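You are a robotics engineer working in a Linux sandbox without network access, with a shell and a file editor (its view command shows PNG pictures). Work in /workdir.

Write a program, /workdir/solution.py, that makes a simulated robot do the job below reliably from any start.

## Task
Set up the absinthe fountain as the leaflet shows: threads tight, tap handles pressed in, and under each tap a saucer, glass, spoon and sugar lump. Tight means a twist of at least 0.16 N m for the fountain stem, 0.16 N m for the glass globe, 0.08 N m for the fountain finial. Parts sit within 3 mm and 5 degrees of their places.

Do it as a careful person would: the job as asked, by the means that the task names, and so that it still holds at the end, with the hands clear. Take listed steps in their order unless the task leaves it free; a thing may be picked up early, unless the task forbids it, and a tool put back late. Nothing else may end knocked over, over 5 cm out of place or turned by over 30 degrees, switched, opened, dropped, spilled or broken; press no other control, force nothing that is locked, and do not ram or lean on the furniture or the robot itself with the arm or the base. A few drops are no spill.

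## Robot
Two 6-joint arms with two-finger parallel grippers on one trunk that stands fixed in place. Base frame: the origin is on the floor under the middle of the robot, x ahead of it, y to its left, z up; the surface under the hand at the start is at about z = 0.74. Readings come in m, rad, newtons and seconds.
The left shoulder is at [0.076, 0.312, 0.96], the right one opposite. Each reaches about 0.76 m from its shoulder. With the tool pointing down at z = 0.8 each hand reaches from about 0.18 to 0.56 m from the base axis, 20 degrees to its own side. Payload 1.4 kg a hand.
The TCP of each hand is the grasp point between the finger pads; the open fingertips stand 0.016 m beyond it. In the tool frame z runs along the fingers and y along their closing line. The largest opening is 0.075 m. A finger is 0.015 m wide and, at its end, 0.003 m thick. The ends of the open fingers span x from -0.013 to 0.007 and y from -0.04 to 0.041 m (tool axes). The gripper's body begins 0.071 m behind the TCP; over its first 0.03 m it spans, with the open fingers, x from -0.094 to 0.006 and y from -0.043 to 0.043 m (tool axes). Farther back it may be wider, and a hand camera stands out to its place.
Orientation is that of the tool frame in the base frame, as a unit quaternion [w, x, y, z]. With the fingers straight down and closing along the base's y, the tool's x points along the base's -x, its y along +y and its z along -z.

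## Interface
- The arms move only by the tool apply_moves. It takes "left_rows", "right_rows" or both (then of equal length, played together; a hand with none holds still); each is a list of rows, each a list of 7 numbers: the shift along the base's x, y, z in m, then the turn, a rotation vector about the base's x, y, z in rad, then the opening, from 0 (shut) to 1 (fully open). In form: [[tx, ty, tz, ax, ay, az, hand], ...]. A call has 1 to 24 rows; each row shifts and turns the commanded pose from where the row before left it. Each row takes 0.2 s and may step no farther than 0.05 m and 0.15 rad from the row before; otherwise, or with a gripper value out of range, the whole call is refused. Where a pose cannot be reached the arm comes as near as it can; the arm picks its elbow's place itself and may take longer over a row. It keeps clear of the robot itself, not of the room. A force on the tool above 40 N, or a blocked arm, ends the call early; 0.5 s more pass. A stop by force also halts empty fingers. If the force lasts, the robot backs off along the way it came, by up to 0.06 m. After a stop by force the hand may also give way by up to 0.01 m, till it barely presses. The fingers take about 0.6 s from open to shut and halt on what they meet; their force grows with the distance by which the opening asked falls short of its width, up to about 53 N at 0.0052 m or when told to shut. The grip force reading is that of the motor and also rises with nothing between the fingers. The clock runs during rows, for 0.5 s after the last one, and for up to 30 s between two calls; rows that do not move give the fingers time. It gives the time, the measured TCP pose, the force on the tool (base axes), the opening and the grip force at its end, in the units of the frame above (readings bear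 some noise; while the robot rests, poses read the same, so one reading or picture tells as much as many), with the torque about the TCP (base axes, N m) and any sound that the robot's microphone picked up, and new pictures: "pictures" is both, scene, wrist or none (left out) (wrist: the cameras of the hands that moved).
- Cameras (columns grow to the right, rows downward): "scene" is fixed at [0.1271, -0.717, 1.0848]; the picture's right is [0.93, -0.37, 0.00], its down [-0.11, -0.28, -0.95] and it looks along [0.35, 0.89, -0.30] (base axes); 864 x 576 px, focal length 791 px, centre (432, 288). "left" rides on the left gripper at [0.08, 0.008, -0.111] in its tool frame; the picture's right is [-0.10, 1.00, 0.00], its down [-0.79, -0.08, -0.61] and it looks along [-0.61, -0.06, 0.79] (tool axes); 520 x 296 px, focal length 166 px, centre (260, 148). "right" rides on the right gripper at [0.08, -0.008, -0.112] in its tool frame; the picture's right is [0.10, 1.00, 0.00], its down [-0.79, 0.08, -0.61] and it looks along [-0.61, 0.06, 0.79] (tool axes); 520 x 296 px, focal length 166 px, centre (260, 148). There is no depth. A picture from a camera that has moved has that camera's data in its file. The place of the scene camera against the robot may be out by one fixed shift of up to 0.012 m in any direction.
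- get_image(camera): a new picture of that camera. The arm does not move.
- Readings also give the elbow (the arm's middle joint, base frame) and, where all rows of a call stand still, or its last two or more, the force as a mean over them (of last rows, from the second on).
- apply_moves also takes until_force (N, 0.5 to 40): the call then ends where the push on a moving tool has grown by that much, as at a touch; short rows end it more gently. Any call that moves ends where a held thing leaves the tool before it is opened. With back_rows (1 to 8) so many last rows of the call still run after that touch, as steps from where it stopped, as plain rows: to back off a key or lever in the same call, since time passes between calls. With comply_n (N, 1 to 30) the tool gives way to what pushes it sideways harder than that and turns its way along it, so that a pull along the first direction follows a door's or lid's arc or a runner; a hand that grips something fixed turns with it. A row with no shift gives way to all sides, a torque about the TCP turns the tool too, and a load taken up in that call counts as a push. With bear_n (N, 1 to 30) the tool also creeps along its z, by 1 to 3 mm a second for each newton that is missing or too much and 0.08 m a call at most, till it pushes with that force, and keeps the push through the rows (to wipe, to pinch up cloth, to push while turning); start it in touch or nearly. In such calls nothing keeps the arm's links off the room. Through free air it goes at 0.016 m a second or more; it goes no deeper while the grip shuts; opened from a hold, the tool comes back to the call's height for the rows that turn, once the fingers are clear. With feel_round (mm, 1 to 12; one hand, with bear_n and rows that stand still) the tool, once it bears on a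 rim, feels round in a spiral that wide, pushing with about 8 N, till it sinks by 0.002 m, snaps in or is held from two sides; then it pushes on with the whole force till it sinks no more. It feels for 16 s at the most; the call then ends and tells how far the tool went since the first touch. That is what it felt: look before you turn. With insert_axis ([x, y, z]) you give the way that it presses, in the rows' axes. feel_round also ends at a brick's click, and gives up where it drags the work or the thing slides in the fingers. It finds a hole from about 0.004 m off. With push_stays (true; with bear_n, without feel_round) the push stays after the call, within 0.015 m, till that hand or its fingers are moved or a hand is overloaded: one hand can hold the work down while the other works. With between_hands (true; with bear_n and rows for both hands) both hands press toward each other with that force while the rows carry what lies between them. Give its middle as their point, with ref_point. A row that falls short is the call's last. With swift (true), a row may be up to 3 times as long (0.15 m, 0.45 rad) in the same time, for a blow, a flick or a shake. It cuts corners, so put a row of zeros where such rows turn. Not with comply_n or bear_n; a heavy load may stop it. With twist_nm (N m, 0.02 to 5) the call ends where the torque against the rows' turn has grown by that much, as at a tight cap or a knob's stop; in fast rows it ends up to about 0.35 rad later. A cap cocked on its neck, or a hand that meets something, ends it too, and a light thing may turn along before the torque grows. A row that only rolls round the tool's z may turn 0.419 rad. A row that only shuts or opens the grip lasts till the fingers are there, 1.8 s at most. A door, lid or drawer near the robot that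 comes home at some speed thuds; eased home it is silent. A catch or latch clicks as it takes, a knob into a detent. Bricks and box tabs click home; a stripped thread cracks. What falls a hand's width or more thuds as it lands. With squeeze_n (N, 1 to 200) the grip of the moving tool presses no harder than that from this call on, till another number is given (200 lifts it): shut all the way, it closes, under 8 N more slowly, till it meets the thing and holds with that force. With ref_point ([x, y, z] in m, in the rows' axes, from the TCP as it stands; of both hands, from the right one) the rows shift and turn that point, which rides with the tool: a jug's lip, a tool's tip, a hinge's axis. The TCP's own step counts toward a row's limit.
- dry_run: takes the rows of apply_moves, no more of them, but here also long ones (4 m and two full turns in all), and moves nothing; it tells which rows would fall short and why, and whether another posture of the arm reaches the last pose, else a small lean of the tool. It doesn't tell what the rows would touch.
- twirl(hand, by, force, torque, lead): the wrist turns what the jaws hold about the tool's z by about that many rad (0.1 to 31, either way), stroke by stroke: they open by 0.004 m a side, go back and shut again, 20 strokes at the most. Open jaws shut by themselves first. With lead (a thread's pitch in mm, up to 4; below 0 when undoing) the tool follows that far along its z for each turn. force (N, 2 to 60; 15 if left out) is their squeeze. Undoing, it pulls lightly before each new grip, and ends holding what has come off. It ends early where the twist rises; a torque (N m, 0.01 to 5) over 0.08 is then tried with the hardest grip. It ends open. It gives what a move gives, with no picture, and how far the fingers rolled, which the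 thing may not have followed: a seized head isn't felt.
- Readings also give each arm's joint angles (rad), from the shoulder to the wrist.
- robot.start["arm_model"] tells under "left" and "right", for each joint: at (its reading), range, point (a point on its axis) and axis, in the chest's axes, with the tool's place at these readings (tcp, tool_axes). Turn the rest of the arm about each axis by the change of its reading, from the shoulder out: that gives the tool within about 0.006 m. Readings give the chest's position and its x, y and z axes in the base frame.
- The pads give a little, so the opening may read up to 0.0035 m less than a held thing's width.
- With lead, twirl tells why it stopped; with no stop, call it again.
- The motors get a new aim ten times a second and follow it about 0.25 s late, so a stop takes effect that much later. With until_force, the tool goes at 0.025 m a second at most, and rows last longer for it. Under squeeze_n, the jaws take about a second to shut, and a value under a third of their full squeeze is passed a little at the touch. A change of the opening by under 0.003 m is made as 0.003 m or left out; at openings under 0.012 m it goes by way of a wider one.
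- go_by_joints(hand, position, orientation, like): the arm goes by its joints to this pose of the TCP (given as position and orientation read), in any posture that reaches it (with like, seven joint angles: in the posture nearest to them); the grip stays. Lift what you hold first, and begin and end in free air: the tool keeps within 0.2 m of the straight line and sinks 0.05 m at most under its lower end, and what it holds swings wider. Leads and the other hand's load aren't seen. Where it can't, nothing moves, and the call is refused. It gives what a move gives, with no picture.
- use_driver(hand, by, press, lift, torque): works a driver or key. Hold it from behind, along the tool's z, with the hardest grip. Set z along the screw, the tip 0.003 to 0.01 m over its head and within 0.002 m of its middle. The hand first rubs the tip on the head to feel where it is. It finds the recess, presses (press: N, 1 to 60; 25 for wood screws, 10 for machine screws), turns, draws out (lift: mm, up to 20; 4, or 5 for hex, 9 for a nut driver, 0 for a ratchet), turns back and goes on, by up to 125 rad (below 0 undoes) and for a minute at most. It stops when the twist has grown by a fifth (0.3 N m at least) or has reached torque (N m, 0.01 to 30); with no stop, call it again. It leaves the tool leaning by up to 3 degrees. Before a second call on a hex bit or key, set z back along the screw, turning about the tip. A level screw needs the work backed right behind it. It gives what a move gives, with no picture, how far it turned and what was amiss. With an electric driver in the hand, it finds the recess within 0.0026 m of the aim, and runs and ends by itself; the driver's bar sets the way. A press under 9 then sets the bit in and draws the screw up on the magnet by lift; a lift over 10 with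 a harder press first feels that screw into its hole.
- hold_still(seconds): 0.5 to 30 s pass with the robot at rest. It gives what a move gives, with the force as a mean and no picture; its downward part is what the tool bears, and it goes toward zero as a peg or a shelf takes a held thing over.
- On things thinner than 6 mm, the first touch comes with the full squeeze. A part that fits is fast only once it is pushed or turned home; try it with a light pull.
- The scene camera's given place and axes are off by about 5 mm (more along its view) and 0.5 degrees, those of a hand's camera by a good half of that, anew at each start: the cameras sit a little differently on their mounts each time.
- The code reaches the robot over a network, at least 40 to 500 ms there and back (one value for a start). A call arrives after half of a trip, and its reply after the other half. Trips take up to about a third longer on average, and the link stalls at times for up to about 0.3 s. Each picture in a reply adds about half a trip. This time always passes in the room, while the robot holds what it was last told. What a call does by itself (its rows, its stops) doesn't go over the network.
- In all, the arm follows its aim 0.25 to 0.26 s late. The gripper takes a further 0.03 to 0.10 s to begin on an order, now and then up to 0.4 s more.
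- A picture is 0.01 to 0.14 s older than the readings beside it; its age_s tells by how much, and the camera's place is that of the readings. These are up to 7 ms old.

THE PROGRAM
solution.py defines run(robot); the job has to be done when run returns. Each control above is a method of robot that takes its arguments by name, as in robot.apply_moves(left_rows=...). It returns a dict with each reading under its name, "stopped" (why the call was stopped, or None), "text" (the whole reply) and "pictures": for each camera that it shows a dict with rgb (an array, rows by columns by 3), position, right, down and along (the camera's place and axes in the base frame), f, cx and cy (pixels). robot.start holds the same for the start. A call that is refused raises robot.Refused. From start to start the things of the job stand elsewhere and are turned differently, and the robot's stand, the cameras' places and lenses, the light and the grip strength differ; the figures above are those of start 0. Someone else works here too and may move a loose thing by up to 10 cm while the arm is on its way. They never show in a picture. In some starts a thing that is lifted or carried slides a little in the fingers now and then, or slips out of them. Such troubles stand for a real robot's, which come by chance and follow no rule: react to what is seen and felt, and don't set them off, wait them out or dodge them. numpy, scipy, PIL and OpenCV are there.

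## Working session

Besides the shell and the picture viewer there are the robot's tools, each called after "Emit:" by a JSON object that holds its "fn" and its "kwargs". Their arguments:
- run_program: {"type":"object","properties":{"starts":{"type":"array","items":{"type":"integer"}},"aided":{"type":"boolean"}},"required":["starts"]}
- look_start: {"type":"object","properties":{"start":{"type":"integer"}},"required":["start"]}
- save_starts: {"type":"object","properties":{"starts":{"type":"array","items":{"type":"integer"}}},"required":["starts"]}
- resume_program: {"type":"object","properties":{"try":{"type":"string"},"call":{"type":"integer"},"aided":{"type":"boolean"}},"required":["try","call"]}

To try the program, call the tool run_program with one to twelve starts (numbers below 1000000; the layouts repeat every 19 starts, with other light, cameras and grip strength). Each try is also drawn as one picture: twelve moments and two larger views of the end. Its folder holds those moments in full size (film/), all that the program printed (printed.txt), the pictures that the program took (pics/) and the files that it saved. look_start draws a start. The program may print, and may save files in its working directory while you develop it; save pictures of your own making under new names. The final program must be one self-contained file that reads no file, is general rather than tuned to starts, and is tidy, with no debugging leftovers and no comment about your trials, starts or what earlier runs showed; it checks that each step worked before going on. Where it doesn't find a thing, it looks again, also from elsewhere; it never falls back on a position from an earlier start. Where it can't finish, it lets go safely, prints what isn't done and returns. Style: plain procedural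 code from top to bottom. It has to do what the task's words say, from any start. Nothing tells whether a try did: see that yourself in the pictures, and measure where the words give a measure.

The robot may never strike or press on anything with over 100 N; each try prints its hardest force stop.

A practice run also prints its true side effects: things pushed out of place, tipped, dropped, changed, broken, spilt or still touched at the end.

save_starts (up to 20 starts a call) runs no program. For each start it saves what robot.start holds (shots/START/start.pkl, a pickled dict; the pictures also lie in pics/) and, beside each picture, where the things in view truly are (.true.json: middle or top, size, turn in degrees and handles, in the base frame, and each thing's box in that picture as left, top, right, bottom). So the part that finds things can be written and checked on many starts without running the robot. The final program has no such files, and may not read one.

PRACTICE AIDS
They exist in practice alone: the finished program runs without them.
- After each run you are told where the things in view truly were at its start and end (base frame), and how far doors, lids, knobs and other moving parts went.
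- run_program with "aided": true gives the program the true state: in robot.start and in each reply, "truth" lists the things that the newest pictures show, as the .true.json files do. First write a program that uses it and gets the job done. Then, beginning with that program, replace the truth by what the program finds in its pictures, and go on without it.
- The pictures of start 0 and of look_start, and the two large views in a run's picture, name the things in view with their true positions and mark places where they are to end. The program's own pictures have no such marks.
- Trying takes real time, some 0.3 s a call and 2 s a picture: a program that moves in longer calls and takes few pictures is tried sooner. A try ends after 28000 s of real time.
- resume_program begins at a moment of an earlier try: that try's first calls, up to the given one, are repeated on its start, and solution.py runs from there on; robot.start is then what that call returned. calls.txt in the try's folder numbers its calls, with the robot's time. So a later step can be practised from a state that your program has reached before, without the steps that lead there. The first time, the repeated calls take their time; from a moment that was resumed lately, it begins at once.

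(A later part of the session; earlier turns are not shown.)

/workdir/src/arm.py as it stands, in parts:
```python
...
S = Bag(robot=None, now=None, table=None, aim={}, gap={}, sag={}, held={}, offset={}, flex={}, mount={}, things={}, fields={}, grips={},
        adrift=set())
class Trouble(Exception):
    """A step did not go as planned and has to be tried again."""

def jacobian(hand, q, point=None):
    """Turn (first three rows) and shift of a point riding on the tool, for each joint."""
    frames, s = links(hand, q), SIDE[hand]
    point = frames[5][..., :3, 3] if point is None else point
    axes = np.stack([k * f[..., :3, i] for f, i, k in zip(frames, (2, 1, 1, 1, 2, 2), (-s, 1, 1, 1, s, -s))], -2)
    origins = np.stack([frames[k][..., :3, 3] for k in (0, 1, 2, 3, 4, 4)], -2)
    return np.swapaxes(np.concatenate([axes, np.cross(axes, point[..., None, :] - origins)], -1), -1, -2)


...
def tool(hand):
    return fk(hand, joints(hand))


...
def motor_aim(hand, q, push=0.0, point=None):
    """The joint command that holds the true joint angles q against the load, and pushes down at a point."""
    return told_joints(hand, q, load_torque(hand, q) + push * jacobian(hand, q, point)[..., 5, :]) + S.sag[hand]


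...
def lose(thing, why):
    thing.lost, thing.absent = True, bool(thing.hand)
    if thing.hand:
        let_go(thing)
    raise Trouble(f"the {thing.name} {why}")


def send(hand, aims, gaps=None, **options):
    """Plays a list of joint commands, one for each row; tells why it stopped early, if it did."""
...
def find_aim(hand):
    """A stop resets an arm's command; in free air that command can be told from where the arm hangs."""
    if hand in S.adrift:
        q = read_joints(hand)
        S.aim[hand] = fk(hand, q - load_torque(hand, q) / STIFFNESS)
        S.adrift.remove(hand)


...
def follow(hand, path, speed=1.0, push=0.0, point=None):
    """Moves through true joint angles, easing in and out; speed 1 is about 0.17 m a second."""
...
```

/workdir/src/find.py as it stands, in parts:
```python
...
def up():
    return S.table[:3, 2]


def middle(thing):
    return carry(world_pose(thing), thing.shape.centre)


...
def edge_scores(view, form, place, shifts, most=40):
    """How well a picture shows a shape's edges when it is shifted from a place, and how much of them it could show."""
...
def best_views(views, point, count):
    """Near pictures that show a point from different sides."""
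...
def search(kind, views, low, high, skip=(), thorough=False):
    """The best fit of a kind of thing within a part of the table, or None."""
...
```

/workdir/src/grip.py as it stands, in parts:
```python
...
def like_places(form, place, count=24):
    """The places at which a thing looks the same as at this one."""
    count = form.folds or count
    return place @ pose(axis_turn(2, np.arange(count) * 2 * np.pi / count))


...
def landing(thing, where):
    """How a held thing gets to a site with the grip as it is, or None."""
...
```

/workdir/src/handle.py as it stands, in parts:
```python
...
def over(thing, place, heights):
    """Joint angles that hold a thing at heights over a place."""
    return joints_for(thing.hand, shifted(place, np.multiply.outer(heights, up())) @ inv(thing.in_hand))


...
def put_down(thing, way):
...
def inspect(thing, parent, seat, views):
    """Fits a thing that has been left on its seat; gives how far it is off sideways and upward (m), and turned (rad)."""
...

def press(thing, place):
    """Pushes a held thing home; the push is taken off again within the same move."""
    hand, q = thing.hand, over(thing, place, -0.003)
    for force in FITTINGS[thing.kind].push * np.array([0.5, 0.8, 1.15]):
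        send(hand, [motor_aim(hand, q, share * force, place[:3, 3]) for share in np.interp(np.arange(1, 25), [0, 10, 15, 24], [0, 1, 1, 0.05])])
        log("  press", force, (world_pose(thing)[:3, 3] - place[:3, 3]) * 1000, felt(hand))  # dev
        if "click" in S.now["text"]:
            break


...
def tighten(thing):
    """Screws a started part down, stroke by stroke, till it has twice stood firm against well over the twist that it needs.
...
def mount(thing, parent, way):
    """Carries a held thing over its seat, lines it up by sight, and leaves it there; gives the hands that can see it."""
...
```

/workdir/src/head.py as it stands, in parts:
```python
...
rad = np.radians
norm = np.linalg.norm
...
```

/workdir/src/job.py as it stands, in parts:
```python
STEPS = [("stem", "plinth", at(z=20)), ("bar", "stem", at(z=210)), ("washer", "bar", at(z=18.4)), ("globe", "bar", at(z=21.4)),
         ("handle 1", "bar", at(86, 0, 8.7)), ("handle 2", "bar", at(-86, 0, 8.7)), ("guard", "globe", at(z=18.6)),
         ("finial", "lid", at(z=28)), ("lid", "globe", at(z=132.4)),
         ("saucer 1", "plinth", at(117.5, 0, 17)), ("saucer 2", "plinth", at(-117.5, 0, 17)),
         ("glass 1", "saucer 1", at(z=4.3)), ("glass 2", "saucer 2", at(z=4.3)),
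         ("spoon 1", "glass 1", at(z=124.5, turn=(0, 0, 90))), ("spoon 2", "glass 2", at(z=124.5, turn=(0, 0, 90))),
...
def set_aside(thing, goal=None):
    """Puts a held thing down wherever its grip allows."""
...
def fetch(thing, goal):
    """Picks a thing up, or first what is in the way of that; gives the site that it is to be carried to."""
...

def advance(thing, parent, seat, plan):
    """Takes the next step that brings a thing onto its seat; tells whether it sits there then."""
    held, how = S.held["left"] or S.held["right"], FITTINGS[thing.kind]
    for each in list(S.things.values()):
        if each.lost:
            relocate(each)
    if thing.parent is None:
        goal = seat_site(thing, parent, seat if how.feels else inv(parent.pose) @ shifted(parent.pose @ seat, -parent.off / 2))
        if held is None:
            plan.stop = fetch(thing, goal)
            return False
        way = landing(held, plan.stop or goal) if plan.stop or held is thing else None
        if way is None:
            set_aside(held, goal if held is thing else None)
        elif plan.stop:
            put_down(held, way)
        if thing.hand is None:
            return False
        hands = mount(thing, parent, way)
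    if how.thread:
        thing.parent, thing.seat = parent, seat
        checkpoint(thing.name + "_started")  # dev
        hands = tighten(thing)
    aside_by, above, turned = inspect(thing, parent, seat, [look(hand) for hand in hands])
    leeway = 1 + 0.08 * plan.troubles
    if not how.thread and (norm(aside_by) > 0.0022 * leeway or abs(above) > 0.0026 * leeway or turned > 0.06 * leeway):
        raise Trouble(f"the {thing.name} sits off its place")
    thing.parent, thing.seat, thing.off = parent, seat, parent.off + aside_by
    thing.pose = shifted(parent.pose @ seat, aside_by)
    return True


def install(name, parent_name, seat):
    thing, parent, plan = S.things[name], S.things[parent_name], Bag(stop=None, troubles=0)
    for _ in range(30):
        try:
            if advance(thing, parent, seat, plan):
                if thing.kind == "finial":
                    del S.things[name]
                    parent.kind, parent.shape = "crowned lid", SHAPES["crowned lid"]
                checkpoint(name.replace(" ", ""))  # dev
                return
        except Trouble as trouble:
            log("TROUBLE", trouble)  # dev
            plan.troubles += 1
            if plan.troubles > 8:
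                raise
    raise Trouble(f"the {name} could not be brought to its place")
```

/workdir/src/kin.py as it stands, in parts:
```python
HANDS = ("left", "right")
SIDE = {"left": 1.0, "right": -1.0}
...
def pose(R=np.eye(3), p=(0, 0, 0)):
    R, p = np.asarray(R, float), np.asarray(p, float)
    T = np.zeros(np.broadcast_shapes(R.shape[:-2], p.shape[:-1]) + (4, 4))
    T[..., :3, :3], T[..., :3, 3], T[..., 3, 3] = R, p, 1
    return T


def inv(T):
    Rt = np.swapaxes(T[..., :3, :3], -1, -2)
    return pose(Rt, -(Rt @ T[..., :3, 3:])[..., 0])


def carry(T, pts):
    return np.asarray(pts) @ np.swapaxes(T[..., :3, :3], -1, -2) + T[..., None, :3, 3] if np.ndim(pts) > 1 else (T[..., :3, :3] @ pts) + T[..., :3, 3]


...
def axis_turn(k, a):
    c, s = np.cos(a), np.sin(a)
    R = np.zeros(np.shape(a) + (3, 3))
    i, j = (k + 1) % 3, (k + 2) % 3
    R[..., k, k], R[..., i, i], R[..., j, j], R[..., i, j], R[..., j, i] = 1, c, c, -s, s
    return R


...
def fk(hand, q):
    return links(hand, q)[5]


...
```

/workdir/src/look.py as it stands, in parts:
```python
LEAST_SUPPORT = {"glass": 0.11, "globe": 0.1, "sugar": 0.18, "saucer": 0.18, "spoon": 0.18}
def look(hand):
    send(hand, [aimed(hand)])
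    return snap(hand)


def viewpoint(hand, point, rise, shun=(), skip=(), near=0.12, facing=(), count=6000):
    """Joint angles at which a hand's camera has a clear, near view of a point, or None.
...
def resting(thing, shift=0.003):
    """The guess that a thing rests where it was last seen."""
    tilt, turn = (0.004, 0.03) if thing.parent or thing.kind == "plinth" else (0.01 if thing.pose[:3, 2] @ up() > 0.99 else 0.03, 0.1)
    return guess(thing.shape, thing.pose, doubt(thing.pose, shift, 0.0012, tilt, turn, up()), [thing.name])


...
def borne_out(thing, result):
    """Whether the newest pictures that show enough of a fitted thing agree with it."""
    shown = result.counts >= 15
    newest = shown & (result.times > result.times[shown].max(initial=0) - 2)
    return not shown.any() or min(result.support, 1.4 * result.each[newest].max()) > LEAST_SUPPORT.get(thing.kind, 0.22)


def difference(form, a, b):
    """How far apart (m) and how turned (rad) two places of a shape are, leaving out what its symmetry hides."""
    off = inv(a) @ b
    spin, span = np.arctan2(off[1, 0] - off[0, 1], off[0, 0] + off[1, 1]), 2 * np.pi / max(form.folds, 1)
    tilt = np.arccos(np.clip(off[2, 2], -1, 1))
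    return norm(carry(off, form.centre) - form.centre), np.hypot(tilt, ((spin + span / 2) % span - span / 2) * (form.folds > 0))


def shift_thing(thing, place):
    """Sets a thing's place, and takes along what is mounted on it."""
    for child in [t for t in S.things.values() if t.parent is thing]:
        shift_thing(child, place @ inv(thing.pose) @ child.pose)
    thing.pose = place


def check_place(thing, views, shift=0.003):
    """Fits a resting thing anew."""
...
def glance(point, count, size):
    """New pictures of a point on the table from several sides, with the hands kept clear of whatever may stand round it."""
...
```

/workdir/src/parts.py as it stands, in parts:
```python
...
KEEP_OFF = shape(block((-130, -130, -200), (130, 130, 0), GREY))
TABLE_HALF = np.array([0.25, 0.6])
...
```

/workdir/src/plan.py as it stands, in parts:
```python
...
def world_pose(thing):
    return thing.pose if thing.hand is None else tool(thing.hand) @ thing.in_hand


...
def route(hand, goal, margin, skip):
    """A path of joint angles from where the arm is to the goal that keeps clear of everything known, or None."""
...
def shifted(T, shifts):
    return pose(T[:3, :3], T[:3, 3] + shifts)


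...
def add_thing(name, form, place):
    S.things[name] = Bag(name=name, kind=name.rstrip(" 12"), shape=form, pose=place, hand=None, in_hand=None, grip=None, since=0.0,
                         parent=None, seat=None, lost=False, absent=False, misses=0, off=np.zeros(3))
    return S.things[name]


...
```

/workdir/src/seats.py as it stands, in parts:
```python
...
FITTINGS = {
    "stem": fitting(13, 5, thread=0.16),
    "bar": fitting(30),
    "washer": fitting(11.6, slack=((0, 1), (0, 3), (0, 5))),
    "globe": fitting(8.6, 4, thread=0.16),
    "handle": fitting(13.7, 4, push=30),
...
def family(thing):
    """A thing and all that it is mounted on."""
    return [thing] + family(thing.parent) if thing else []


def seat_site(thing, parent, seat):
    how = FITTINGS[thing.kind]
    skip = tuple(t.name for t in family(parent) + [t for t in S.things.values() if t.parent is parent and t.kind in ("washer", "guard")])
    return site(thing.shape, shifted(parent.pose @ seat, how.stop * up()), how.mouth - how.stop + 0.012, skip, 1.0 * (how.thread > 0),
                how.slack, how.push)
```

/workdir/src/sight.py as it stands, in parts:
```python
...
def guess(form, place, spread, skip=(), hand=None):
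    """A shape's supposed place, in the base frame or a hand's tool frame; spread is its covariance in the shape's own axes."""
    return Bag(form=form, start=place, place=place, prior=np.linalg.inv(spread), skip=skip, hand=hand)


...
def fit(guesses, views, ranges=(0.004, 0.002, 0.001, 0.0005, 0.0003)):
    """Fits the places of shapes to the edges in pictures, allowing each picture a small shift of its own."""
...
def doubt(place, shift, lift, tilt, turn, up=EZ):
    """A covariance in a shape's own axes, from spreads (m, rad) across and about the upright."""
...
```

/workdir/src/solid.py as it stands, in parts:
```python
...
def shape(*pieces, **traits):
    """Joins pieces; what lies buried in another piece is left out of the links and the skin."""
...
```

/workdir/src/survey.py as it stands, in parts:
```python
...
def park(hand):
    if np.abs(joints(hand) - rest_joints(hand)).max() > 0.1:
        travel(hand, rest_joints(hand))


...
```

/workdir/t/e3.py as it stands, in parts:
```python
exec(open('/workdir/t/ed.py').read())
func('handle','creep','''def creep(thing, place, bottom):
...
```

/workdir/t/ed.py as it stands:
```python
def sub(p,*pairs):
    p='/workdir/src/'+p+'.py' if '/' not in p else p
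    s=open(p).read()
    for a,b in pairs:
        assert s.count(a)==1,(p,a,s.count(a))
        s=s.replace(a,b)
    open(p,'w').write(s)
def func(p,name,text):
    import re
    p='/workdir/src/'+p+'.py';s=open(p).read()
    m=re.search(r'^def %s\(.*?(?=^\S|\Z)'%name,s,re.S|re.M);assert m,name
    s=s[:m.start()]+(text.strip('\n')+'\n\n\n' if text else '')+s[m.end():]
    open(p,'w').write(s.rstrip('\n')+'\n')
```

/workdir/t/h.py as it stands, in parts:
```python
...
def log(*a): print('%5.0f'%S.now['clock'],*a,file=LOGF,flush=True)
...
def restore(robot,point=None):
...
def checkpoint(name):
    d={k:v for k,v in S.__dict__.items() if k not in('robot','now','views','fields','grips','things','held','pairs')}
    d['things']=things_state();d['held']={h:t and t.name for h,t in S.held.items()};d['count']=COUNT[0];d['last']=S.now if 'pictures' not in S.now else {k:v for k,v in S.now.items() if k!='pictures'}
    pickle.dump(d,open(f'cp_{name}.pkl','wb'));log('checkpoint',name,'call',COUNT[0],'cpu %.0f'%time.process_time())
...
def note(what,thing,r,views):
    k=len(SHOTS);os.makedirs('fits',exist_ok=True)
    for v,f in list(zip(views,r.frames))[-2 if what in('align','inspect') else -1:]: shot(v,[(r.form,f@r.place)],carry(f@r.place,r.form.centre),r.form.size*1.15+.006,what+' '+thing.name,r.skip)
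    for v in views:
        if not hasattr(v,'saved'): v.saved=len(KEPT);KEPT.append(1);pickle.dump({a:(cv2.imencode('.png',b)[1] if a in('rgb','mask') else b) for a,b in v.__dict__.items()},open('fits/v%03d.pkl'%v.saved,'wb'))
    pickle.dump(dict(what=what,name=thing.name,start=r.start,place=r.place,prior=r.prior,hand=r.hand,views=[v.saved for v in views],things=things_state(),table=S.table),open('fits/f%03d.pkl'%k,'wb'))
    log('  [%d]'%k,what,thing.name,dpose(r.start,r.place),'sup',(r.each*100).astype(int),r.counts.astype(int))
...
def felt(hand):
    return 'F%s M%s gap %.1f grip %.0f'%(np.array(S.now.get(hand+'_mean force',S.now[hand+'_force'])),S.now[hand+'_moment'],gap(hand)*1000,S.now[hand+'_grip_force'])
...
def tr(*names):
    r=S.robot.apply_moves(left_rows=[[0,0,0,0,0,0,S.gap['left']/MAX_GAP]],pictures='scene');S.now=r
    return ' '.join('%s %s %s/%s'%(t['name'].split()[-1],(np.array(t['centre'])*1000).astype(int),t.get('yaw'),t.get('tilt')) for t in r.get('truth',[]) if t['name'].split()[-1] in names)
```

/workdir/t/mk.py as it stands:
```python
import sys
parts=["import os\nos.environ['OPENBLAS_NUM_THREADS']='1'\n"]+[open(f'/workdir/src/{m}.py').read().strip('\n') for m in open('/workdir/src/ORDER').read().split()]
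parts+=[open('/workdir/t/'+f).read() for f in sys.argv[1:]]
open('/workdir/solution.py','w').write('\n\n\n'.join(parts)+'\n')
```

```bash
cd /workdir; cut -c1-190 runs/030_start3/log.txt | head -150
```

```text
  946 checkpoint globe_started call 426 cpu 1
  946 ===== tighten globe left c6.5 [  0.    0.  137.9] 11 pitch 20
  950   [0] place globe d[0. 0. 0.] r[0. 0. 0.] sup [0] [0]
  954   [1] place globe d[0.  0.1 -0.1] r[-0. -0. -0.] sup [ 0 28] [ 0 49]
  959   [2] place globe d[-0. -0. -0.] r[-0. -0. -0.] sup [ 0 28 32] [  0  51 141]
  979   stroke 0.05 0.05 0.03 -0.01 0.11 [-0.8 -1.3  0.5] F[-1.3 -1.8  0.1] M[0.06, -0.13, 0.08] gap 66.5 grip 6
  990    #454 apply_moves stopped in row 6 (left hand): the held thing left the tool; the commanded pose is now the measured one
  999    #459 apply_moves stopped in row 5 (left hand): the held thing left the tool; the commanded pose is now the measured one
 1003   stroke 0.11 0.03 0.06 0.04 0.29 0.13 [-1.6 -1.4  0.1] F[-0.  -1.1  0.1] M[0.05, 0.02, 0.11] gap 66.7 grip 10
 1018   stroke 0.13 0.42 [-1.1  0.5 -1.5] F[-0.2 -1.9  2. ] M[0.07, 0.08, 0.36] gap 66.5 grip 9
 1028   [3] inspect globe d[-0.  0.2 -0.3] r[-0.2 0. -0. ] sup [37] [41]
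 1028   [4] inspect bar d[0. 0. 0.] r[0. 0. 0.] sup [0] [0]
 1028   off [ 1.3 -0.1 -0. ] 0.2 deg
 1028 checkpoint globe call 476 cpu 2
 1030 plinth [444 276 756] -93.0/0 bar [444 276 975] -93.0/0 globe [ 444  276 1061] -71.0/0
 1030 ===== handle 1 right c2.3 at [ 0.  2. 21.] w22/36 p84/84 to [ 384.3 -183.6  749.9] stop
 1040   [5] place handle 1 d[-0.6 0.3 0.2] r[-0.2 0.2 0.7] sup [42] [62]
 1043   [6] place handle 1 d[0. 0.4 0.2] r[-0.7 0.1 -2.5] sup [41 44] [66 93]
 1055   [7] place handle 1 d[0.2 -0.2 0.2] r[-0.6 -0.1 0.6] sup [45 45 42] [ 60  94 111]
 1063   shut, expected 21.6 F[ 0.7  0.6 -0. ] M[-0.06, 0.02, -0.01] gap 23.3 grip 27
 1066   [8] hold handle 1 d[0.3 -0.2 -0.2] r[-0. -0.2 0.2] sup [45] [104]
 1078   [9] hold handle 1 d[0. -0.1 -0.4] r[0. -0.3 0.1] sup [40] [104]
 1087   [10] place handle 1 d[0.1 2.4 0.1] r[-0.1 0.1 -0.1] sup [43] [100]
 1087 ===== handle 1 right c5.1 at [ 0.   2.  25.1] w22/36 p74/1 to [438.1 191.4 980.5] final
 1096   [11] place handle 1 d[-0.7 -0.4 0.1] r[0. 0. 1.8] sup [44] [69]
 1099   [12] place handle 1 d[0.6 -0.2 -0.1] r[-0.2 0.  0.9] sup [43 44] [ 70 105]
 1104   [13] place handle 1 d[0.1 0.1 0. ] r[-0.3 -0.1 0.2] sup [42 44 46] [ 67 108 124]
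 1112   shut, expected 21.6 F[ 0.2  0.2 -0.3] M[0.0, -0.03, 0.0] gap 23.3 grip 28
 1114   [14] hold handle 1 d[-0.9 0. -0.7] r[0.  0.2 -0. ] sup [45] [118]
 1133   [15] hold handle 1 d[0.5 -0.2 -0.7] r[-0.  0.4 -0.1] sup [40 18] [115  14]
 1133   [16] align handle 1 d[0.1 -0. -0.2] r[-0.  0.2 -0.1] sup [41 18] [114  13]
 1133   [18] align bar d[1.9 -2.2 -0.3] r[-0.  0.  0.4] sup [40 39] [173 145]
 1144   [20] align handle 1 d[0.2 -0. -0.2] r[-0.  0. -0.1] sup [38 38] [111  11]
 1144   [22] align bar d[-1.3 0.5 -0.3] r[0. -0.  0.1] sup [38 40] [179 153]
 1154   dab [0. 0. 0.] [ 0.3 -0.1 -0. ] h 6.8 mouth 9.7 F[ 0.2 -0.1  0. ] M[0.03, 0.03, 0.0] gap 23.3 grip 28
 1155   at 0.0 [ 0.8 -0.5  1.1] F[0.5 0.8 0.5] M[0.0, 0.01, -0.08] gap 23.3 grip 27
 1155    #560 apply_moves heard: snap
 1161   press 15.0 [ 1.3 -0.3 -1.4] F[-1.2 -3.4  1.6] M[-0.06, 0.02, 0.02] gap 23.3 grip 27
 1166   press 24.0 [ 1.8  0.  -1.4] F[-3.2 -5.1  1.2] M[0.0, -0.03, 0.1] gap 23.3 grip 26
 1166    #562 apply_moves stopped in row 10 (right hand): the arm was blocked; the commanded pose is now the measured one
 1169   press 34.5 [-1.9  0.6 -8.7] F[-2.2 -4.6 -0.4] M[0.24, -0.03, 0.09] gap 23.5 grip 28
 1169    #563 apply_moves right hand out of reach, approached as far as the arm can: row 1 (row 1: the arm can't take that pose from this posture; short by 0.0 m and 0.052 rad)
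 1175   [24] inspect handle 1 d[-2.8 3.4 -0.1] r[-1.3 -0.8 -0.5] sup [12 16] [70 38]
 1175   [26] inspect bar d[0.3 -0.  0.3] r[0.  0. -0.6] sup [ 7 12] [171 140]
 1175 TROUBLE the handle 1 is not on its seat
 1227   [28] found 0.14 handle 1 d[0.2 2.5 -0. ] r[-0.1 0. -5.5] sup [26  0] [13  0]
 1227   [29] found 0.09 handle 1 d[-5.2 0.9 0.7] r[0.1 -0. 10.1] sup [18 20 16] [43 49 25]
 1289   [30] found 0.13 handle 1 d[0.7 -0.5 -1.6] r[0.1 0. 6.4] sup [11 15 25 18 10] [62 45 25 44 53]
 1289   [31] found 0.13 handle 1 d[0.7 1.2 -1.2] r[0.1 0. 8.3] sup [11 20 29 10 16] [51 47 10 44 43]
 1525   [32] found 0.15 handle 1 d[0.2 -10.8 -2.4] r[-2. -0.1 -2.5] sup [ 0 22 38  0  0 27  0 35] [ 0 25  9  0  0 16  0  9]
 1525   [33] found 0.14 handle 1 d[-0.1 -1.5 1. ] r[0.2 0.1 -3.1] sup [13 21 15 20 26 14 20 12] [64 50 42 33 43 43 55 45]
 1525 TROUBLE the handle 1 cannot be found
 1606   [34] found 0.14 handle 1 d[-1.8 2.2 -1.2] r[-0.1 -0. -3.8] sup [13 20] [103  49]
 1606   [35] found 0.04 handle 1 d[1.4 0.4 -1.6] r[-0.  0.1 -2.9] sup [23 15 29 21] [22 46 25 27]
 1674   [36] found 0.22 handle 1 d[-0.1 -0.5 -0.6] r[0.1 -0.1 4.4] sup [15 18 16 13] [121  64  74  41]
 1674   [37] found 0.07 handle 1 d[-1.3 0.9 0.4] r[0.2 0.2 -4.9] sup [ 9  7 12 21 20 39 13] [68 67 13 16 32  8 70]
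 1794 TROUBLE no clear way for the left arm
 1843   [38] found 0.07 handle 1 d[5. -1.6 -1.7] r[-0. -0.1 -2. ] sup [15 14 15 14] [91 64 59 80]
 1843   [39] found 0.06 handle 1 d[-0.9 0.5 -0.6] r[0.1 -0.  6. ] sup [17 23 18] [28 21 15]
 1905   [40] found 0.06 handle 1 d[1.3 -0. -0.1] r[0. 0.1 2. ] sup [11] [64]
 1905   [41] found 0.06 handle 1 d[-0.7 0.5 0.3] r[0.2 0. 6. ] sup [10 18 16 19 21 19 17 16] [31 48 20 38 18 19 31 54]
 2128   [42] found 0.17 handle 1 d[0.1 0.3 -1. ] r[-0.3 0.1 -9.3] sup [19  9 16  7 23 11 12  9] [97 70 63 55 67 49 45 45]
 2128   [43] found 0.14 handle 1 d[0.2 1.5 0.9] r[1.5 0.5 3.5] sup [13 10 29 22 17 17 22 16] [53 62 27 41 51 21 32 24]
 2128 TROUBLE the handle 1 cannot be found
 2204   [44] found 0.08 handle 1 d[-1.5 0.7 0.6] r[-0.2 -0.  1.9] sup [ 0 23 13] [ 0 28 37]
 2204   [45] found 0.08 handle 1 d[-1.8 1.7 -0.4] r[-0.2  0.1 -11.9] sup [17 27 23 16] [37 26 24 21]
 2279   [46] found 0.08 handle 1 d[1.5 -6.2 -0.1] r[0. 0. 1.1] sup [16 21 15 22 12] [39 21 21 19 23]
 2279   [47] found 0.13 handle 1 d[-0.4 2.7 0.8] r[0.2 0.3 6. ] sup [28 18 33 27  0 25 29] [19 34 15 33  0 19  8]
 2510   [48] found 0.18 handle 1 d[0.4 -0.5 -1.3] r[-0.1 0. -7.5] sup [ 8  8  7 17 21 21 16 17] [99 49 62 34 55 62 54 22]
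 2510   [49] found 0.10 handle 1 d[1.7 1.6 0.1] r[-0.  0.1 3.5] sup [33 15 30 19 17 20 18  0] [ 9 48 14 34 55 29 27  0]
 2510 TROUBLE the handle 1 cannot be found
 2587   [50] found 0.12 handle 1 d[0.4 0.3 -0.8] r[-0.2 0.1 -9.9] sup [12 26] [94 37]
 2587   [51] found 0.06 handle 1 d[-1.6 1.5 -0.1] r[-0.1 -0. -3.4] sup [20] [15]
 2646   [52] found 0.27 handle 1 d[0.2 -0.7 -1. ] r[-0. -0. -4.] sup [18 17] [101  46]
 2646   [53] found 0.06 handle 1 d[0.7 -8.6 -0.6] r[-0.9 -0.7 -18.5] sup [ 7 17  8 14 13] [39 31 57 31 23]
 2862   [54] found 0.16 handle 1 d[-4.3 -10.3 -0.3] r[-1.5 0.1 8.9] sup [ 9 20 18 12 28 20 16 27] [31 24 40 38 47 35 32 20]
 2862   [55] found 0.17 handle 1 d[-0.2 -0.6 -1.8] r[0.1 0.1 4.8] sup [15 20  5 26 12 12 18 15] [72 67 43 54 43 34 44 50]
 2862 TROUBLE the handle 1 cannot be found
 2942   [56] found 0.05 handle 1 d[5.6 -0.7 0. ] r[0. -0.1 0.3] sup [16 10  9  4] [ 89 100  90  28]
 2942   [57] found 0.12 handle 1 d[-1.2 -0.3 -0. ] r[0. -0.  1.6] sup [ 0 22] [ 0 12]
 3017   [58] found 0.08 handle 1 d[2.6 -0.2 -0. ] r[-0.1 0.1 -2.6] sup [15] [87]
 3017   [59] found 0.13 handle 1 d[-0.8 -0.4 -0.3] r[0. 0. 1.8] sup [13 18 10 11 12] [82 47 27 42 26]
 3230   [60] found 0.11 handle 1 d[-0.4 -1.8 -0.6] r[0.1 -0. -0.9] sup [ 3 12  3  9 21  0  2 20] [83 44 32 65 55  0 68 62]
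 3230   [61] found 0.22 handle 1 d[-1.1 -0.4 -0.8] r[0.1 0. 3.3] sup [16 17 22 12 17 17 10 13] [100  77  48 116  25  35  33  35]
 3230 TROUBLE the handle 1 cannot be found
 3301   [62] found 0.11 handle 1 d[1.3 -0.2 -0.6] r[-0.1 -0.1 -4.5] sup [21 21] [11 17]
 3301   [63] found 0.09 handle 1 d[-0.3 0.3 -0.5] r[-0.  0.1 0.1] sup [10 20 21 20] [56 46 36 21]
 3365 TROUBLE no clear way for the left arm
 3415   [64] found 0.09 handle 1 d[0.3 -0.  0.1] r[-0. -0.1 -2.3] sup [14 12] [95 86]
 3415   [65] found 0.10 handle 1 d[-1.  0.9 -0.3] r[-0.1 0. -5. ] sup [19  0 21] [33  0 17]
 3478   [66] found 0.22 handle 1 d[0.9 -1. -0.4] r[-0.  0. -6.5] sup [13 15 16 15 19] [101  63 123  67  53]
 3478   [67] found 0.08 handle 1 d[8.5 -0.8 -0.3] r[0.4 -0.6 23.4] sup [12 18  0 17 16 15 18  0] [127  47   0  49  31  24  21   0]
 3683   [68] found 0.19 handle 1 d[0.6 -1.8 -1.9] r[-0.  0. -1.6] sup [23 15 15  4  4 19 22 12] [ 88  58 103  42  41  62  37  41]
 3683   [69] found 0.14 handle 1 d[0.1 -1.5 -1.4] r[-0. 0. 0.] sup [20 18 15  5  3 14 18 11] [76 57 97 39 45 50 39 44]
 3683 TROUBLE the handle 1 cannot be found
 3683 Traceback (most recent call last):
  File "solution.py", line 2366, in run
    try: main(robot)
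         ~~~~^^^^^^^
  File "solution.py", line 2379, in main
    install(n,p,seat);log(tr('bar','plinth','handle',n.split()[0]))
    ~~~~~~~^^^^^^^^^^
  File "solution.py", line 2292, in install
    if advance(thing, parent, seat, plan):
       ~~~~~~~^^^^^^^^^^^^^^^^^^^^^^^^^^^
  File "solution.py", line 2261, in advance
    relocate(each)
    ~~~~~~~~^^^^^^
  File "solution.py", line 1861, in relocate
    raise Trouble(f"the {thing.name} cannot be found")
<run_path>.Trouble: the handle 1 cannot be found

 3683 end cpu 1156
```

```bash
cd /workdir
cat > t/e4.py <<'E'
exec(open('/workdir/t/ed.py').read())
func('handle','press','''def press(thing, place):
    """Pushes a held thing home, harder each time till it snaps in; the push is taken off again within the same move."""
    hand, q = thing.hand, over(thing, place, 0.0)
    for force in FITTINGS[thing.kind].push * np.array([0.4, 0.55, 0.75, 1]):
        send(hand, [motor_aim(hand, q, share * force, place[:3, 3]) for share in np.interp(np.arange(1, 25), [0, 10, 15, 24], [0, 1, 1, 0.05])])
        log("  press", force, (world_pose(thing)[:3, 3] - place[:3, 3]) * 1000, felt(hand))  # dev
        if "snap" in S.now["text"] or "click" in S.now["text"]:
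            break
''')
sub('seats',("push=30","push=24"))
func('handle','inspect','''def inspect(thing, views):
    """Fits a thing that has been left on its seat; gives how far it is off sideways and upward (m), and turned (rad)."""
    parent = thing.parent
    for again in (False, True):
        if again:
            views = glance(middle(thing), 3, skip=[t.name for t in family(thing)])
        placed, base = guess(thing.shape, thing.pose, doubt(thing.pose, 0.003, 0.003, 0.04, 0.08, up()), [thing.name]), resting(parent, 0.001)
        fit([placed, base], views, (0.006, 0.004, 0.002, 0.001, 0.0005, 0.0003)[2 - 2 * again:] if again else (0.004, 0.002, 0.001, 0.0005, 0.0003))
        note("inspect", thing, placed, views); note("inspect", parent, base, views)  # dev
        if placed.counts.max(initial=0) >= 15 and borne_out(thing, placed):
            break
    else:
        if borne_out(parent, base) or not parent.parent:
            thing.parent = None
        lose(family(thing)[-1], "is not where it was put")
    thing.pose = parent.pose @ inv(base.place) @ placed.place
    off = thing.pose[:3, 3] - (parent.pose @ thing.seat)[:3, 3]
    turned = difference(thing.shape, parent.pose @ thing.seat, thing.pose)[1]
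    log("  off", off * 1000, "%.1f deg" % (turned * 57.3))  # dev
    return off - (off @ up()) * up(), off @ up(), turned
''')
sub('handle',("(0.006, 0.004, 0.002, 0.001, 0.0005, 0.0003)[2 - 2 * again:] if again else (0.004, 0.002, 0.001, 0.0005, 0.0003)","(0.008, 0.006, 0.004, 0.002, 0.001, 0.0005, 0.0003)[0 if again else 2:]"))
func('look','glance','''def glance(point, count, height=None, skip=()):
    """New pictures of a point from several sides; the hands keep clear of whatever may stand round it up to a height."""
    views, ways = [], []
    hands = sorted(HANDS, key=lambda hand: (bool(S.held[hand]), abs(point[1] - 0.3 * SIDE[hand])))
    for rise in np.resize([0.8, 1.2, 0.6] if height else [0.4, 0.8], count):
        add_thing("unknown", KEEP_OFF, pose(S.table[:3, :3], point + (height or 0) * up())).absent = not height
        goals = ((hand, viewpoint(hand, point, rise, ways, ["unknown", *skip], 0.18 if height else 0.14)) for hand in hands)
        hand, goal = next(((hand, goal) for hand, goal in goals if goal is not None), (None, None))
        del S.things["unknown"]
        path = hand and plan_route(hand, goal, 0.04)
        if path is not None:
            go(hand, path)
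            views.append(look(hand))
            ways.append(views[-1].pose[:3, 3] - point)
    return views
''')
func('plan','travel','''def plan_route(hand, goal, margin, skip=()):
    paths = (route(hand, goal, share * margin, skip) for share in (1, 0.65, 0.4))
    return next((path for path in paths if path is not None), None)


def go(hand, path, speed=1.0):
    find_aim(hand)
    S.sag[hand] = np.zeros(6)
    stopped = follow(hand, path, speed)
    if stopped and norm(tool(hand)[:3, 3] - fk(hand, path[-1])[:3, 3]) > 0.02:
        raise Trouble(f"the {hand} arm was held up: {stopped}")


def travel(hand, goal, speed=1.0, margin=0.02, skip=()):
    """Moves by a clear route to true joint angles."""
    find_aim(hand)
    path = plan_route(hand, goal, margin, skip)
    if path is None:
        raise Trouble(f"no clear way for the {hand} arm")
    go(hand, path, speed)
''')
func('look','find_bar','') if False else None
func('look','relocate','''def find_bar(bar):
    """Finds how the tap bar is turned on the stem."""
    views = glance(middle(bar), 3, skip=[t.name for t in S.things.values() if family(t)[-1] is family(bar)[-1]])
    places = bar.pose @ pose(axis_turn(2, rad(np.arange(-90, 90, 2))))
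    sums = np.array([sum(edge_scores(view, bar.shape, place, np.zeros((1, 3)), 100)[:, 0] for view in views) + np.zeros(2) for place in places])
    S.fields.clear()
    shift_thing(bar, places[(sums[:, 0] / (sums[:, 1] + 3000)).argmax()])
    check_place(bar, views, 0.002)


def relocate(thing):
    """Looks for a lost thing round its last place, and then farther and farther off."""
    spot, views = carry(inv(S.table), middle(thing))[:2], []
    members = [t.name for t in S.things.values() if family(t)[-1] is thing]
    for hand in HANDS:
        if not S.held[hand]:
            park(hand)
    for reach in (0.12, 0.25, 1.3)[min(thing.misses // 2, 2):]:
        low, high = np.clip([spot - reach, spot + reach], -TABLE_HALF - 0.02, TABLE_HALF + 0.02)
        xs, ys = (np.linspace(a, b, 2 * int(np.ceil((b - a) / 0.26)) + 1)[1::2] for a, b in zip(low, high))
        for y, x in product(ys, xs):
            views += glance(carry(S.table, np.array([x, y, 0.02])), 4 if reach < 0.2 else 2, min(2 * thing.shape.size, 0.15) - 0.02, members)
        for thorough in (False, True)[:1 + (reach < 0.2)]:
            result = search(thing.kind, views, low, high, members, thorough)
            S.fields.clear()
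            if result:  # dev
                note("found %.2f" % result.score, thing, result, best_views(views, carry(result.start, thing.shape.centre), 8))  # dev
            if result and result.score > 1.3 * LEAST_SUPPORT.get(thing.kind, 0.22):
                shift_thing(thing, min(like_places(thing.shape, result.place), key=lambda place: norm(place - thing.pose)))
                thing.lost, thing.absent, thing.misses = False, False, thing.misses + 1
                if "bar" in members[1:]:
                    find_bar(S.things["bar"])
                return
    raise Impasse(f"the {thing.name} cannot be found")
''')
sub('arm',('''def jacobian''','''class Impasse(Exception):
    """A step cannot be done."""


def jacobian'''))
func('job','advance','''def advance(thing, parent, seat, plan):
    """Takes the next step that brings a thing onto its seat; tells whether it sits there then."""
    held, how, hands = S.held["left"] or S.held["right"], FITTINGS[thing.kind], []
    for each in list(S.things.values()):
        if each.lost:
            relocate(each)
    if thing.parent is None:
        goal = seat_site(thing, parent, seat if how.feels else inv(parent.pose) @ shifted(parent.pose @ seat, -parent.off / 2))
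        if held is None:
            plan.stop = fetch(thing, goal)
            return False
        way = landing(held, plan.stop or goal) if plan.stop or held is thing else None
        if way is None:
            set_aside(held, goal if held is thing else None)
        elif plan.stop:
            put_down(held, way)
        if thing.hand is None:
            return False
        hands = mount(thing, parent, way)
        thing.parent, thing.seat, plan.tight = parent, seat, False
    if how.thread and not plan.tight:
        checkpoint(thing.name + "_started")  # dev
        hands, plan.tight = tighten(thing), True
    aside_by, above, turned = inspect(thing, [look(hand) for hand in hands])
    leeway = 1 + 0.08 * plan.troubles
    if not how.thread and (norm(aside_by) > 0.0022 * leeway or abs(above) > 0.0026 * leeway or turned > 0.06 * leeway):
        thing.parent = None
        raise Trouble(f"the {thing.name} sits off its place")
    thing.pose, thing.off = shifted(parent.pose @ seat, aside_by), parent.off + aside_by
    return True
''')
sub('job',("Bag(stop=None, troubles=0)","Bag(stop=None, tight=False, troubles=0)"))
E
python3 t/e4.py; cat > t/x20.py <<'E'
def main(robot):
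    restore(robot,'/workdir/runs/030_start3/cp_globe.pkl')
    for n,p,seat in STEPS[4:]:
        install(n,p,seat);log(tr('bar','stem','handle',n.split()[0].replace('sugar','lump')))
E
cat >> t/h.py <<'E'
_relocate=relocate
def relocate(thing):
    if time.process_time()>400: raise RuntimeError('cpu')
    _relocate(thing)
E
python3 t/mk.py h.py x20.py
```

```text
(no output)
```

Emit:
{"fn": "resume_program", "kwargs": {"try": "030_start3", "call": 476, "aided": true}}

```text
start 3: the program ran to its end; ended at 1691 s after 363 calls; force stops 0; side effects: none; picture: runs/031_start3/film.png
truly, at the start (base frame, m): marble plinth middle [0.444, 0.275, 0.756], turned -93.0 degrees; tap bar middle [0.307, 0.257, 0.777], turned -102.0 degrees; rubber washer middle [0.306, 0.457, 0.757], turned -79.0 degrees; ice guard middle [0.455, -0.071, 0.796], turned 166.0 degrees; fountain lid middle [0.538, -0.276, 0.758], turned -125.0 degrees; bistro saucer middle [0.341, 0.729, 0.75], turned 118.0 degrees; absinthe glass middle [0.629, 0.566, 0.802], turned 93.0 degrees; absinthe spoon middle [0.494, 0.593, 0.753], turned 169.0 degrees; sugar lump middle [0.374, -0.245, 0.752], turned -130.0 degrees; bistro saucer middle [0.49, 0.728, 0.75], turned -174.0 degrees; absinthe glass middle [0.608, 0.681, 0.802], turned 0.0 degrees; absinthe spoon middle [0.479, 0.514, 0.753], turned 169.0 degrees; sugar lump middle [0.359, -0.276, 0.752], turned -100.0 degrees; fountain stem middle [0.685, 0.487, 0.86], turned -84.0 degrees; glass globe middle [0.624, -0.062, 0.81], turned -96.0 degrees; fountain finial middle [0.304, 0.069, 0.751], turned 120.0 degrees
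truly, at the end (base frame, m): marble plinth middle [0.444, 0.276, 0.756], turned -93.0 degrees; tap bar middle [0.444, 0.276, 0.975], turned -92.0 degrees; ice guard middle [0.444, 0.275, 1.069], turned -147.0 degrees; fountain lid middle [0.538, -0.276, 0.758], turned -125.0 degrees; bistro saucer middle [0.341, 0.729, 0.75], turned 118.0 degrees; absinthe glass middle [0.629, 0.566, 0.802], turned 93.0 degrees; absinthe spoon middle [0.494, 0.593, 0.753], turned 169.0 degrees; sugar lump middle [0.374, -0.245, 0.752], turned -130.0 degrees; bistro saucer middle [0.49, 0.728, 0.75], turned -174.0 degrees; absinthe glass middle [0.608, 0.681, 0.802], turned 0.0 degrees; absinthe spoon middle [0.479, 0.514, 0.753], turned 169.0 degrees; fountain stem middle [0.444, 0.276, 0.88], turned -78.0 degrees; glass globe middle [0.444, 0.276, 1.061], turned -70.0 degrees; fountain finial middle [0.304, 0.069, 0.751], turned 120.0 degrees; tap handle middle [0.441, 0.19, 0.996], turned 89.0 degrees; spoon rest middle [0.484, 0.554, 0.746], turned -11.0 degrees
^^
  File "solution.py", line 2419, in main
    install(n,p,seat);log(tr('bar','stem','handle',n.split()[0].replace('sugar','lump')))
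    ~~~~~~~^^^^^^^^^^
  File "solution.py", line 2329, in install
    if advance(thing, parent, seat, plan):
       ~~~~~~~^^^^^^^^^^^^^^^^^^^^^^^^^^^
  File "solution.py", line 2298, in advance
    relocate(each)
    ~~~~~~~~^^^^^^
  File "solution.py", line 2412, in relocate
    _relocate(thing)
    ~~~~~~~~~^^^^^^^
  File "solution.py", line 1889, in relocate
    raise Impasse(f"the {thing.name} cannot be found")
<run_path>.Impasse: the guard cannot be found
```

```bash
cd /workdir; grep -v "\] place \|\] hold " runs/031_start3/log.txt | cut -c1-200 | head -150
```

```text
 1028 ===== handle 1 left c2.3 at [ 0.  -2.  22.2] w22/36 p88/87 to [427.4  29.7 749.7] stop
 1049   shut, expected 21.6 F[ 0.4 -0.  -0.1] M[0.02, 0.0, 0.01] gap 23.0 grip 27
 1068 ===== handle 1 right c4.7 at [ 0.   2.  21.4] w22/44 p70/6 to [438.1 191.4 980.5] final
 1108   shut, expected 21.6 F[ 0.3  0.3 -0.2] M[0.02, -0.03, 0.0] gap 23.3 grip 27
 1127   [11] align handle 1 d[0.2 -0. -0.2] r[0.  0. -0.1] sup [39 49] [108  12]
 1127   [13] align bar d[2.1 -2.6 -0.2] r[-0.  0.  0.2] sup [42 54] [177 149]
 1138   [15] align handle 1 d[0.4 0.1 -0.1] r[-0. -0.4 0.1] sup [33 40] [121  14]
 1138   [17] align bar d[-0.8 0.  0.1] r[-0.  0.  0.3] sup [39 49] [183 158]
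 1151   dab [0. 0. 0.] [ 0.4  0.9 -0. ] h 3.2 mouth 9.7 F[-0.3 -0.7  0.4] M[-0.05, 0.01, 0.01] gap 23.3 grip 27
 1152   at 0.0 [0.2 1.3 2.9] F[-0.5 -0.4 -0.8] M[0.0, -0.02, 0.02] gap 23.3 grip 26
 1158   press 9.600000000000001 [ 0.7 -0.6 -0.2] F[-3.3 -4.5 -1. ] M[0.08, -0.06, -0.04] gap 23.3 grip 27
 1164   press 13.200000000000001 [-1.3  0.9  2.4] F[-1.5 -5.6  0.3] M[0.02, 0.04, 0.05] gap 23.3 grip 27
 1164    #557 apply_moves heard: snap
 1170   press 18.0 [-0.   0.  -0.8] F[-0.9 -2.6  0.6] M[-0.01, -0.02, -0.04] gap 23.3 grip 27
 1176   [19] inspect handle 1 d[-0.2 0.4 0.2] r[-0.5 0.2 0.5] sup [35 33] [63 27]
 1176   [21] inspect bar d[-0.  0.3 -0.2] r[-0.1 -0.  0.5] sup [34 50] [165 140]
 1176   off [-0.7  0.7  0.3] 0.5 deg
 1176 checkpoint handle1 call 563 cpu 9
 1177 bar [444 276 975] -93.0/0 stem [444 276 880] -78.0/0
 1177 ===== handle 2 right c2.6 at [ 0.  -2.  21.8] w22/36 p81/81 to [296.3   8.8 751.6] stop
 1201   shut, expected 21.6 F[-0.2 -0.1  0.2] M[0.02, 0.03, -0.01] gap 23.3 grip 27
 1227 ===== handle 2 left c6.1 at [ 0.   2.  21.4] w22/44 p68/6 to [447.9 360.6 980.4] final
 1254   shut, expected 21.6 F[-0.2  0.1  0.1] M[0.0, -0.04, -0.02] gap 23.3 grip 27
 1281   [34] align handle 2 d[-0.3 -0.  0.4] r[-0.  0.2 0. ] sup [22 24] [121  10]
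 1281   [36] align bar d[0.4 0.8 0.3] r[-0.1 0. -0.4] sup [37 39] [173 128]
 1292   [38] align handle 2 d[-0.3 0.  0.4] r[0.  0.1 -0.1] sup [24 24] [114  10]
 1292   [40] align bar d[-0.  0.6 0.2] r[0. -0. -0.1] sup [35 44] [179 137]
 1302   dab [0. 0. 0.] [-0.2 -0.4  0. ] h 4.8 mouth 9.7 F[0.3 0.2 0. ] M[0.03, 0.02, -0.07] gap 23.3 grip 27
 1303   at 0.0 [-0.4 -0.8 -1. ] F[-0.3 -0.7  0.2] M[0.01, 0.06, 0.0] gap 23.3 grip 27
 1309   press 9.600000000000001 [-0.2 -0.1  1.8] F[1.2 0.8 0.6] M[0.01, -0.02, -0.06] gap 23.3 grip 27
 1314   press 13.200000000000001 [1.7 0.4 1.6] F[-0.9 -0.7 -0.6] M[0.02, -0.05, 0.05] gap 23.3 grip 27
 1314    #644 apply_moves heard: snap
 1320   press 18.0 [-0.2 -0.4  0.1] F[ 0.9  0.  -1.4] M[0.03, -0.04, 0.05] gap 23.3 grip 27
 1326   [42] inspect handle 2 d[-1.2 0.3 -0. ] r[-0.1 0.8 0.8] sup [35 27] [63 30]
 1326   [44] inspect bar d[-0.2 -0.4 -0.4] r[0.1 -0.  0.9] sup [34 45] [167 134]
 1326   off [0.2 0.5 0.2] 0.9 deg
 1326 checkpoint handle2 call 650 cpu 18
 1327 bar [444 276 975] -92.0/0 stem [444 276 880] -78.0/0
 1327 ===== guard left c2.5 at [  0.    0.  109.6] w13/25 p33/34 to [ 446.1  276.  1021.1] final
 1356   shut, expected 13.2 F[-0.5  0.7  0.1] M[0.0, 0.01, -0.04] gap 13.0 grip 27
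 1380   [51] align guard d[-0.1 0.1 0.1] r[-0.1 0.1 0.2] sup [35 48] [139 138]
 1380   [53] align globe d[-2.1 -0.6 -0.1] r[0. 0. 0.] sup [ 0 26] [  0 206]
 1387   [55] align guard d[-0.  0.1 -0.3] r[-0.1 0.3 0.1] sup [34 48] [140 135]
 1387   [57] align globe d[-1.4 -1.1 0. ] r[0. -0. 0.] sup [25 31] [ 39 188]
 1401   dab [0. 0. 0.] [-0.  -0.1 -0. ] h 102.7 mouth 108.4 F[ 0.6 -0.1  0.7] M[0.04, 0.03, -0.01] gap 13.0 grip 27
 1403   at 90.4 [ 0.9  0.  92.9] F[1.3 0.  0.6] M[0.0, 0.03, -0.01] gap 13.0 grip 27
 1405   at 65.4 [ 0.3 -0.1 66.3] F[1.7 0.7 1.2] M[-0.02, 0.03, -0.02] gap 13.0 grip 26
 1407   at 40.4 [ 1.9  0.9 42.5] F[ 0.6 -0.2  2.4] M[0.0, 0.09, -0.02] gap 13.0 grip 27
 1409   at 15.4 [ 1.7  0.7 18. ] F[1.3 0.4 1.1] M[0.0, -0.01, 0.0] gap 13.0 grip 26
 1410   at 0.0 [ 1.3 -0.3  3.6] F[1.2 0.2 0.1] M[-0.02, 0.02, -0.02] gap 13.0 grip 27
 1416   [59] inspect guard d[0.2 0.4 1.3] r[1.4 0.2 -0. ] sup [34 22] [ 87 181]
 1416   [61] inspect globe d[0.1 -0.2 -0.3] r[-0. 0. -0.] sup [20 32] [157 182]
 1416   off [ 0.3  0.5 14.6] 1.4 deg
 1416 TROUBLE the guard sits off its place
 1416 ===== guard left c3.0 at [  0.    0.  109.9] w13/21 p32/32 to [ 442.6  274.3 1021. ] final
 1428 TROUBLE the guard is not where it was
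 1468   [64] found 0.14 guard d[0.3 -1.6 0.4] r[-0. -0.2 -0. ] sup [10 17 18 13] [147  56  19  79]
 1468   [65] found 0.14 guard d[0.3 -1.6 0.4] r[-0. -0.2 -0. ] sup [10 17 18 13] [147  56  19  79]
 1518   [66] found 0.14 guard d[-0.2 -0.8 0.1] r[0.1 -0.1 -0. ] sup [ 8  8 22 11  8 24] [119  96  84  46 145  60]
 1690   [67] found 0.18 guard d[0.5 0.1 0.3] r[0.1 -0.1 -0. ] sup [17 22 18 15 11] [105  88 128 104  33]
 1690 Traceback (most recent call last):
  File "solution.py", line 2403, in run
    try: main(robot)
         ~~~~^^^^^^^
  File "solution.py", line 2419, in main
    install(n,p,seat);log(tr('bar','stem','handle',n.split()[0].replace('sugar','lump')))
    ~~~~~~~^^^^^^^^^^
  File "solution.py", line 2329, in install
    if advance(thing, parent, seat, plan):
       ~~~~~~~^^^^^^^^^^^^^^^^^^^^^^^^^^^
  File "solution.py", line 2298, in advance
    relocate(each)
    ~~~~~~~~^^^^^^
  File "solution.py", line 2412, in relocate
    _relocate(thing)
    ~~~~~~~~~^^^^^^^
  File "solution.py", line 1889, in relocate
    raise Impasse(f"the {thing.name} cannot be found")
<run_path>.Impasse: the guard cannot be found

 1690 end cpu 55
```

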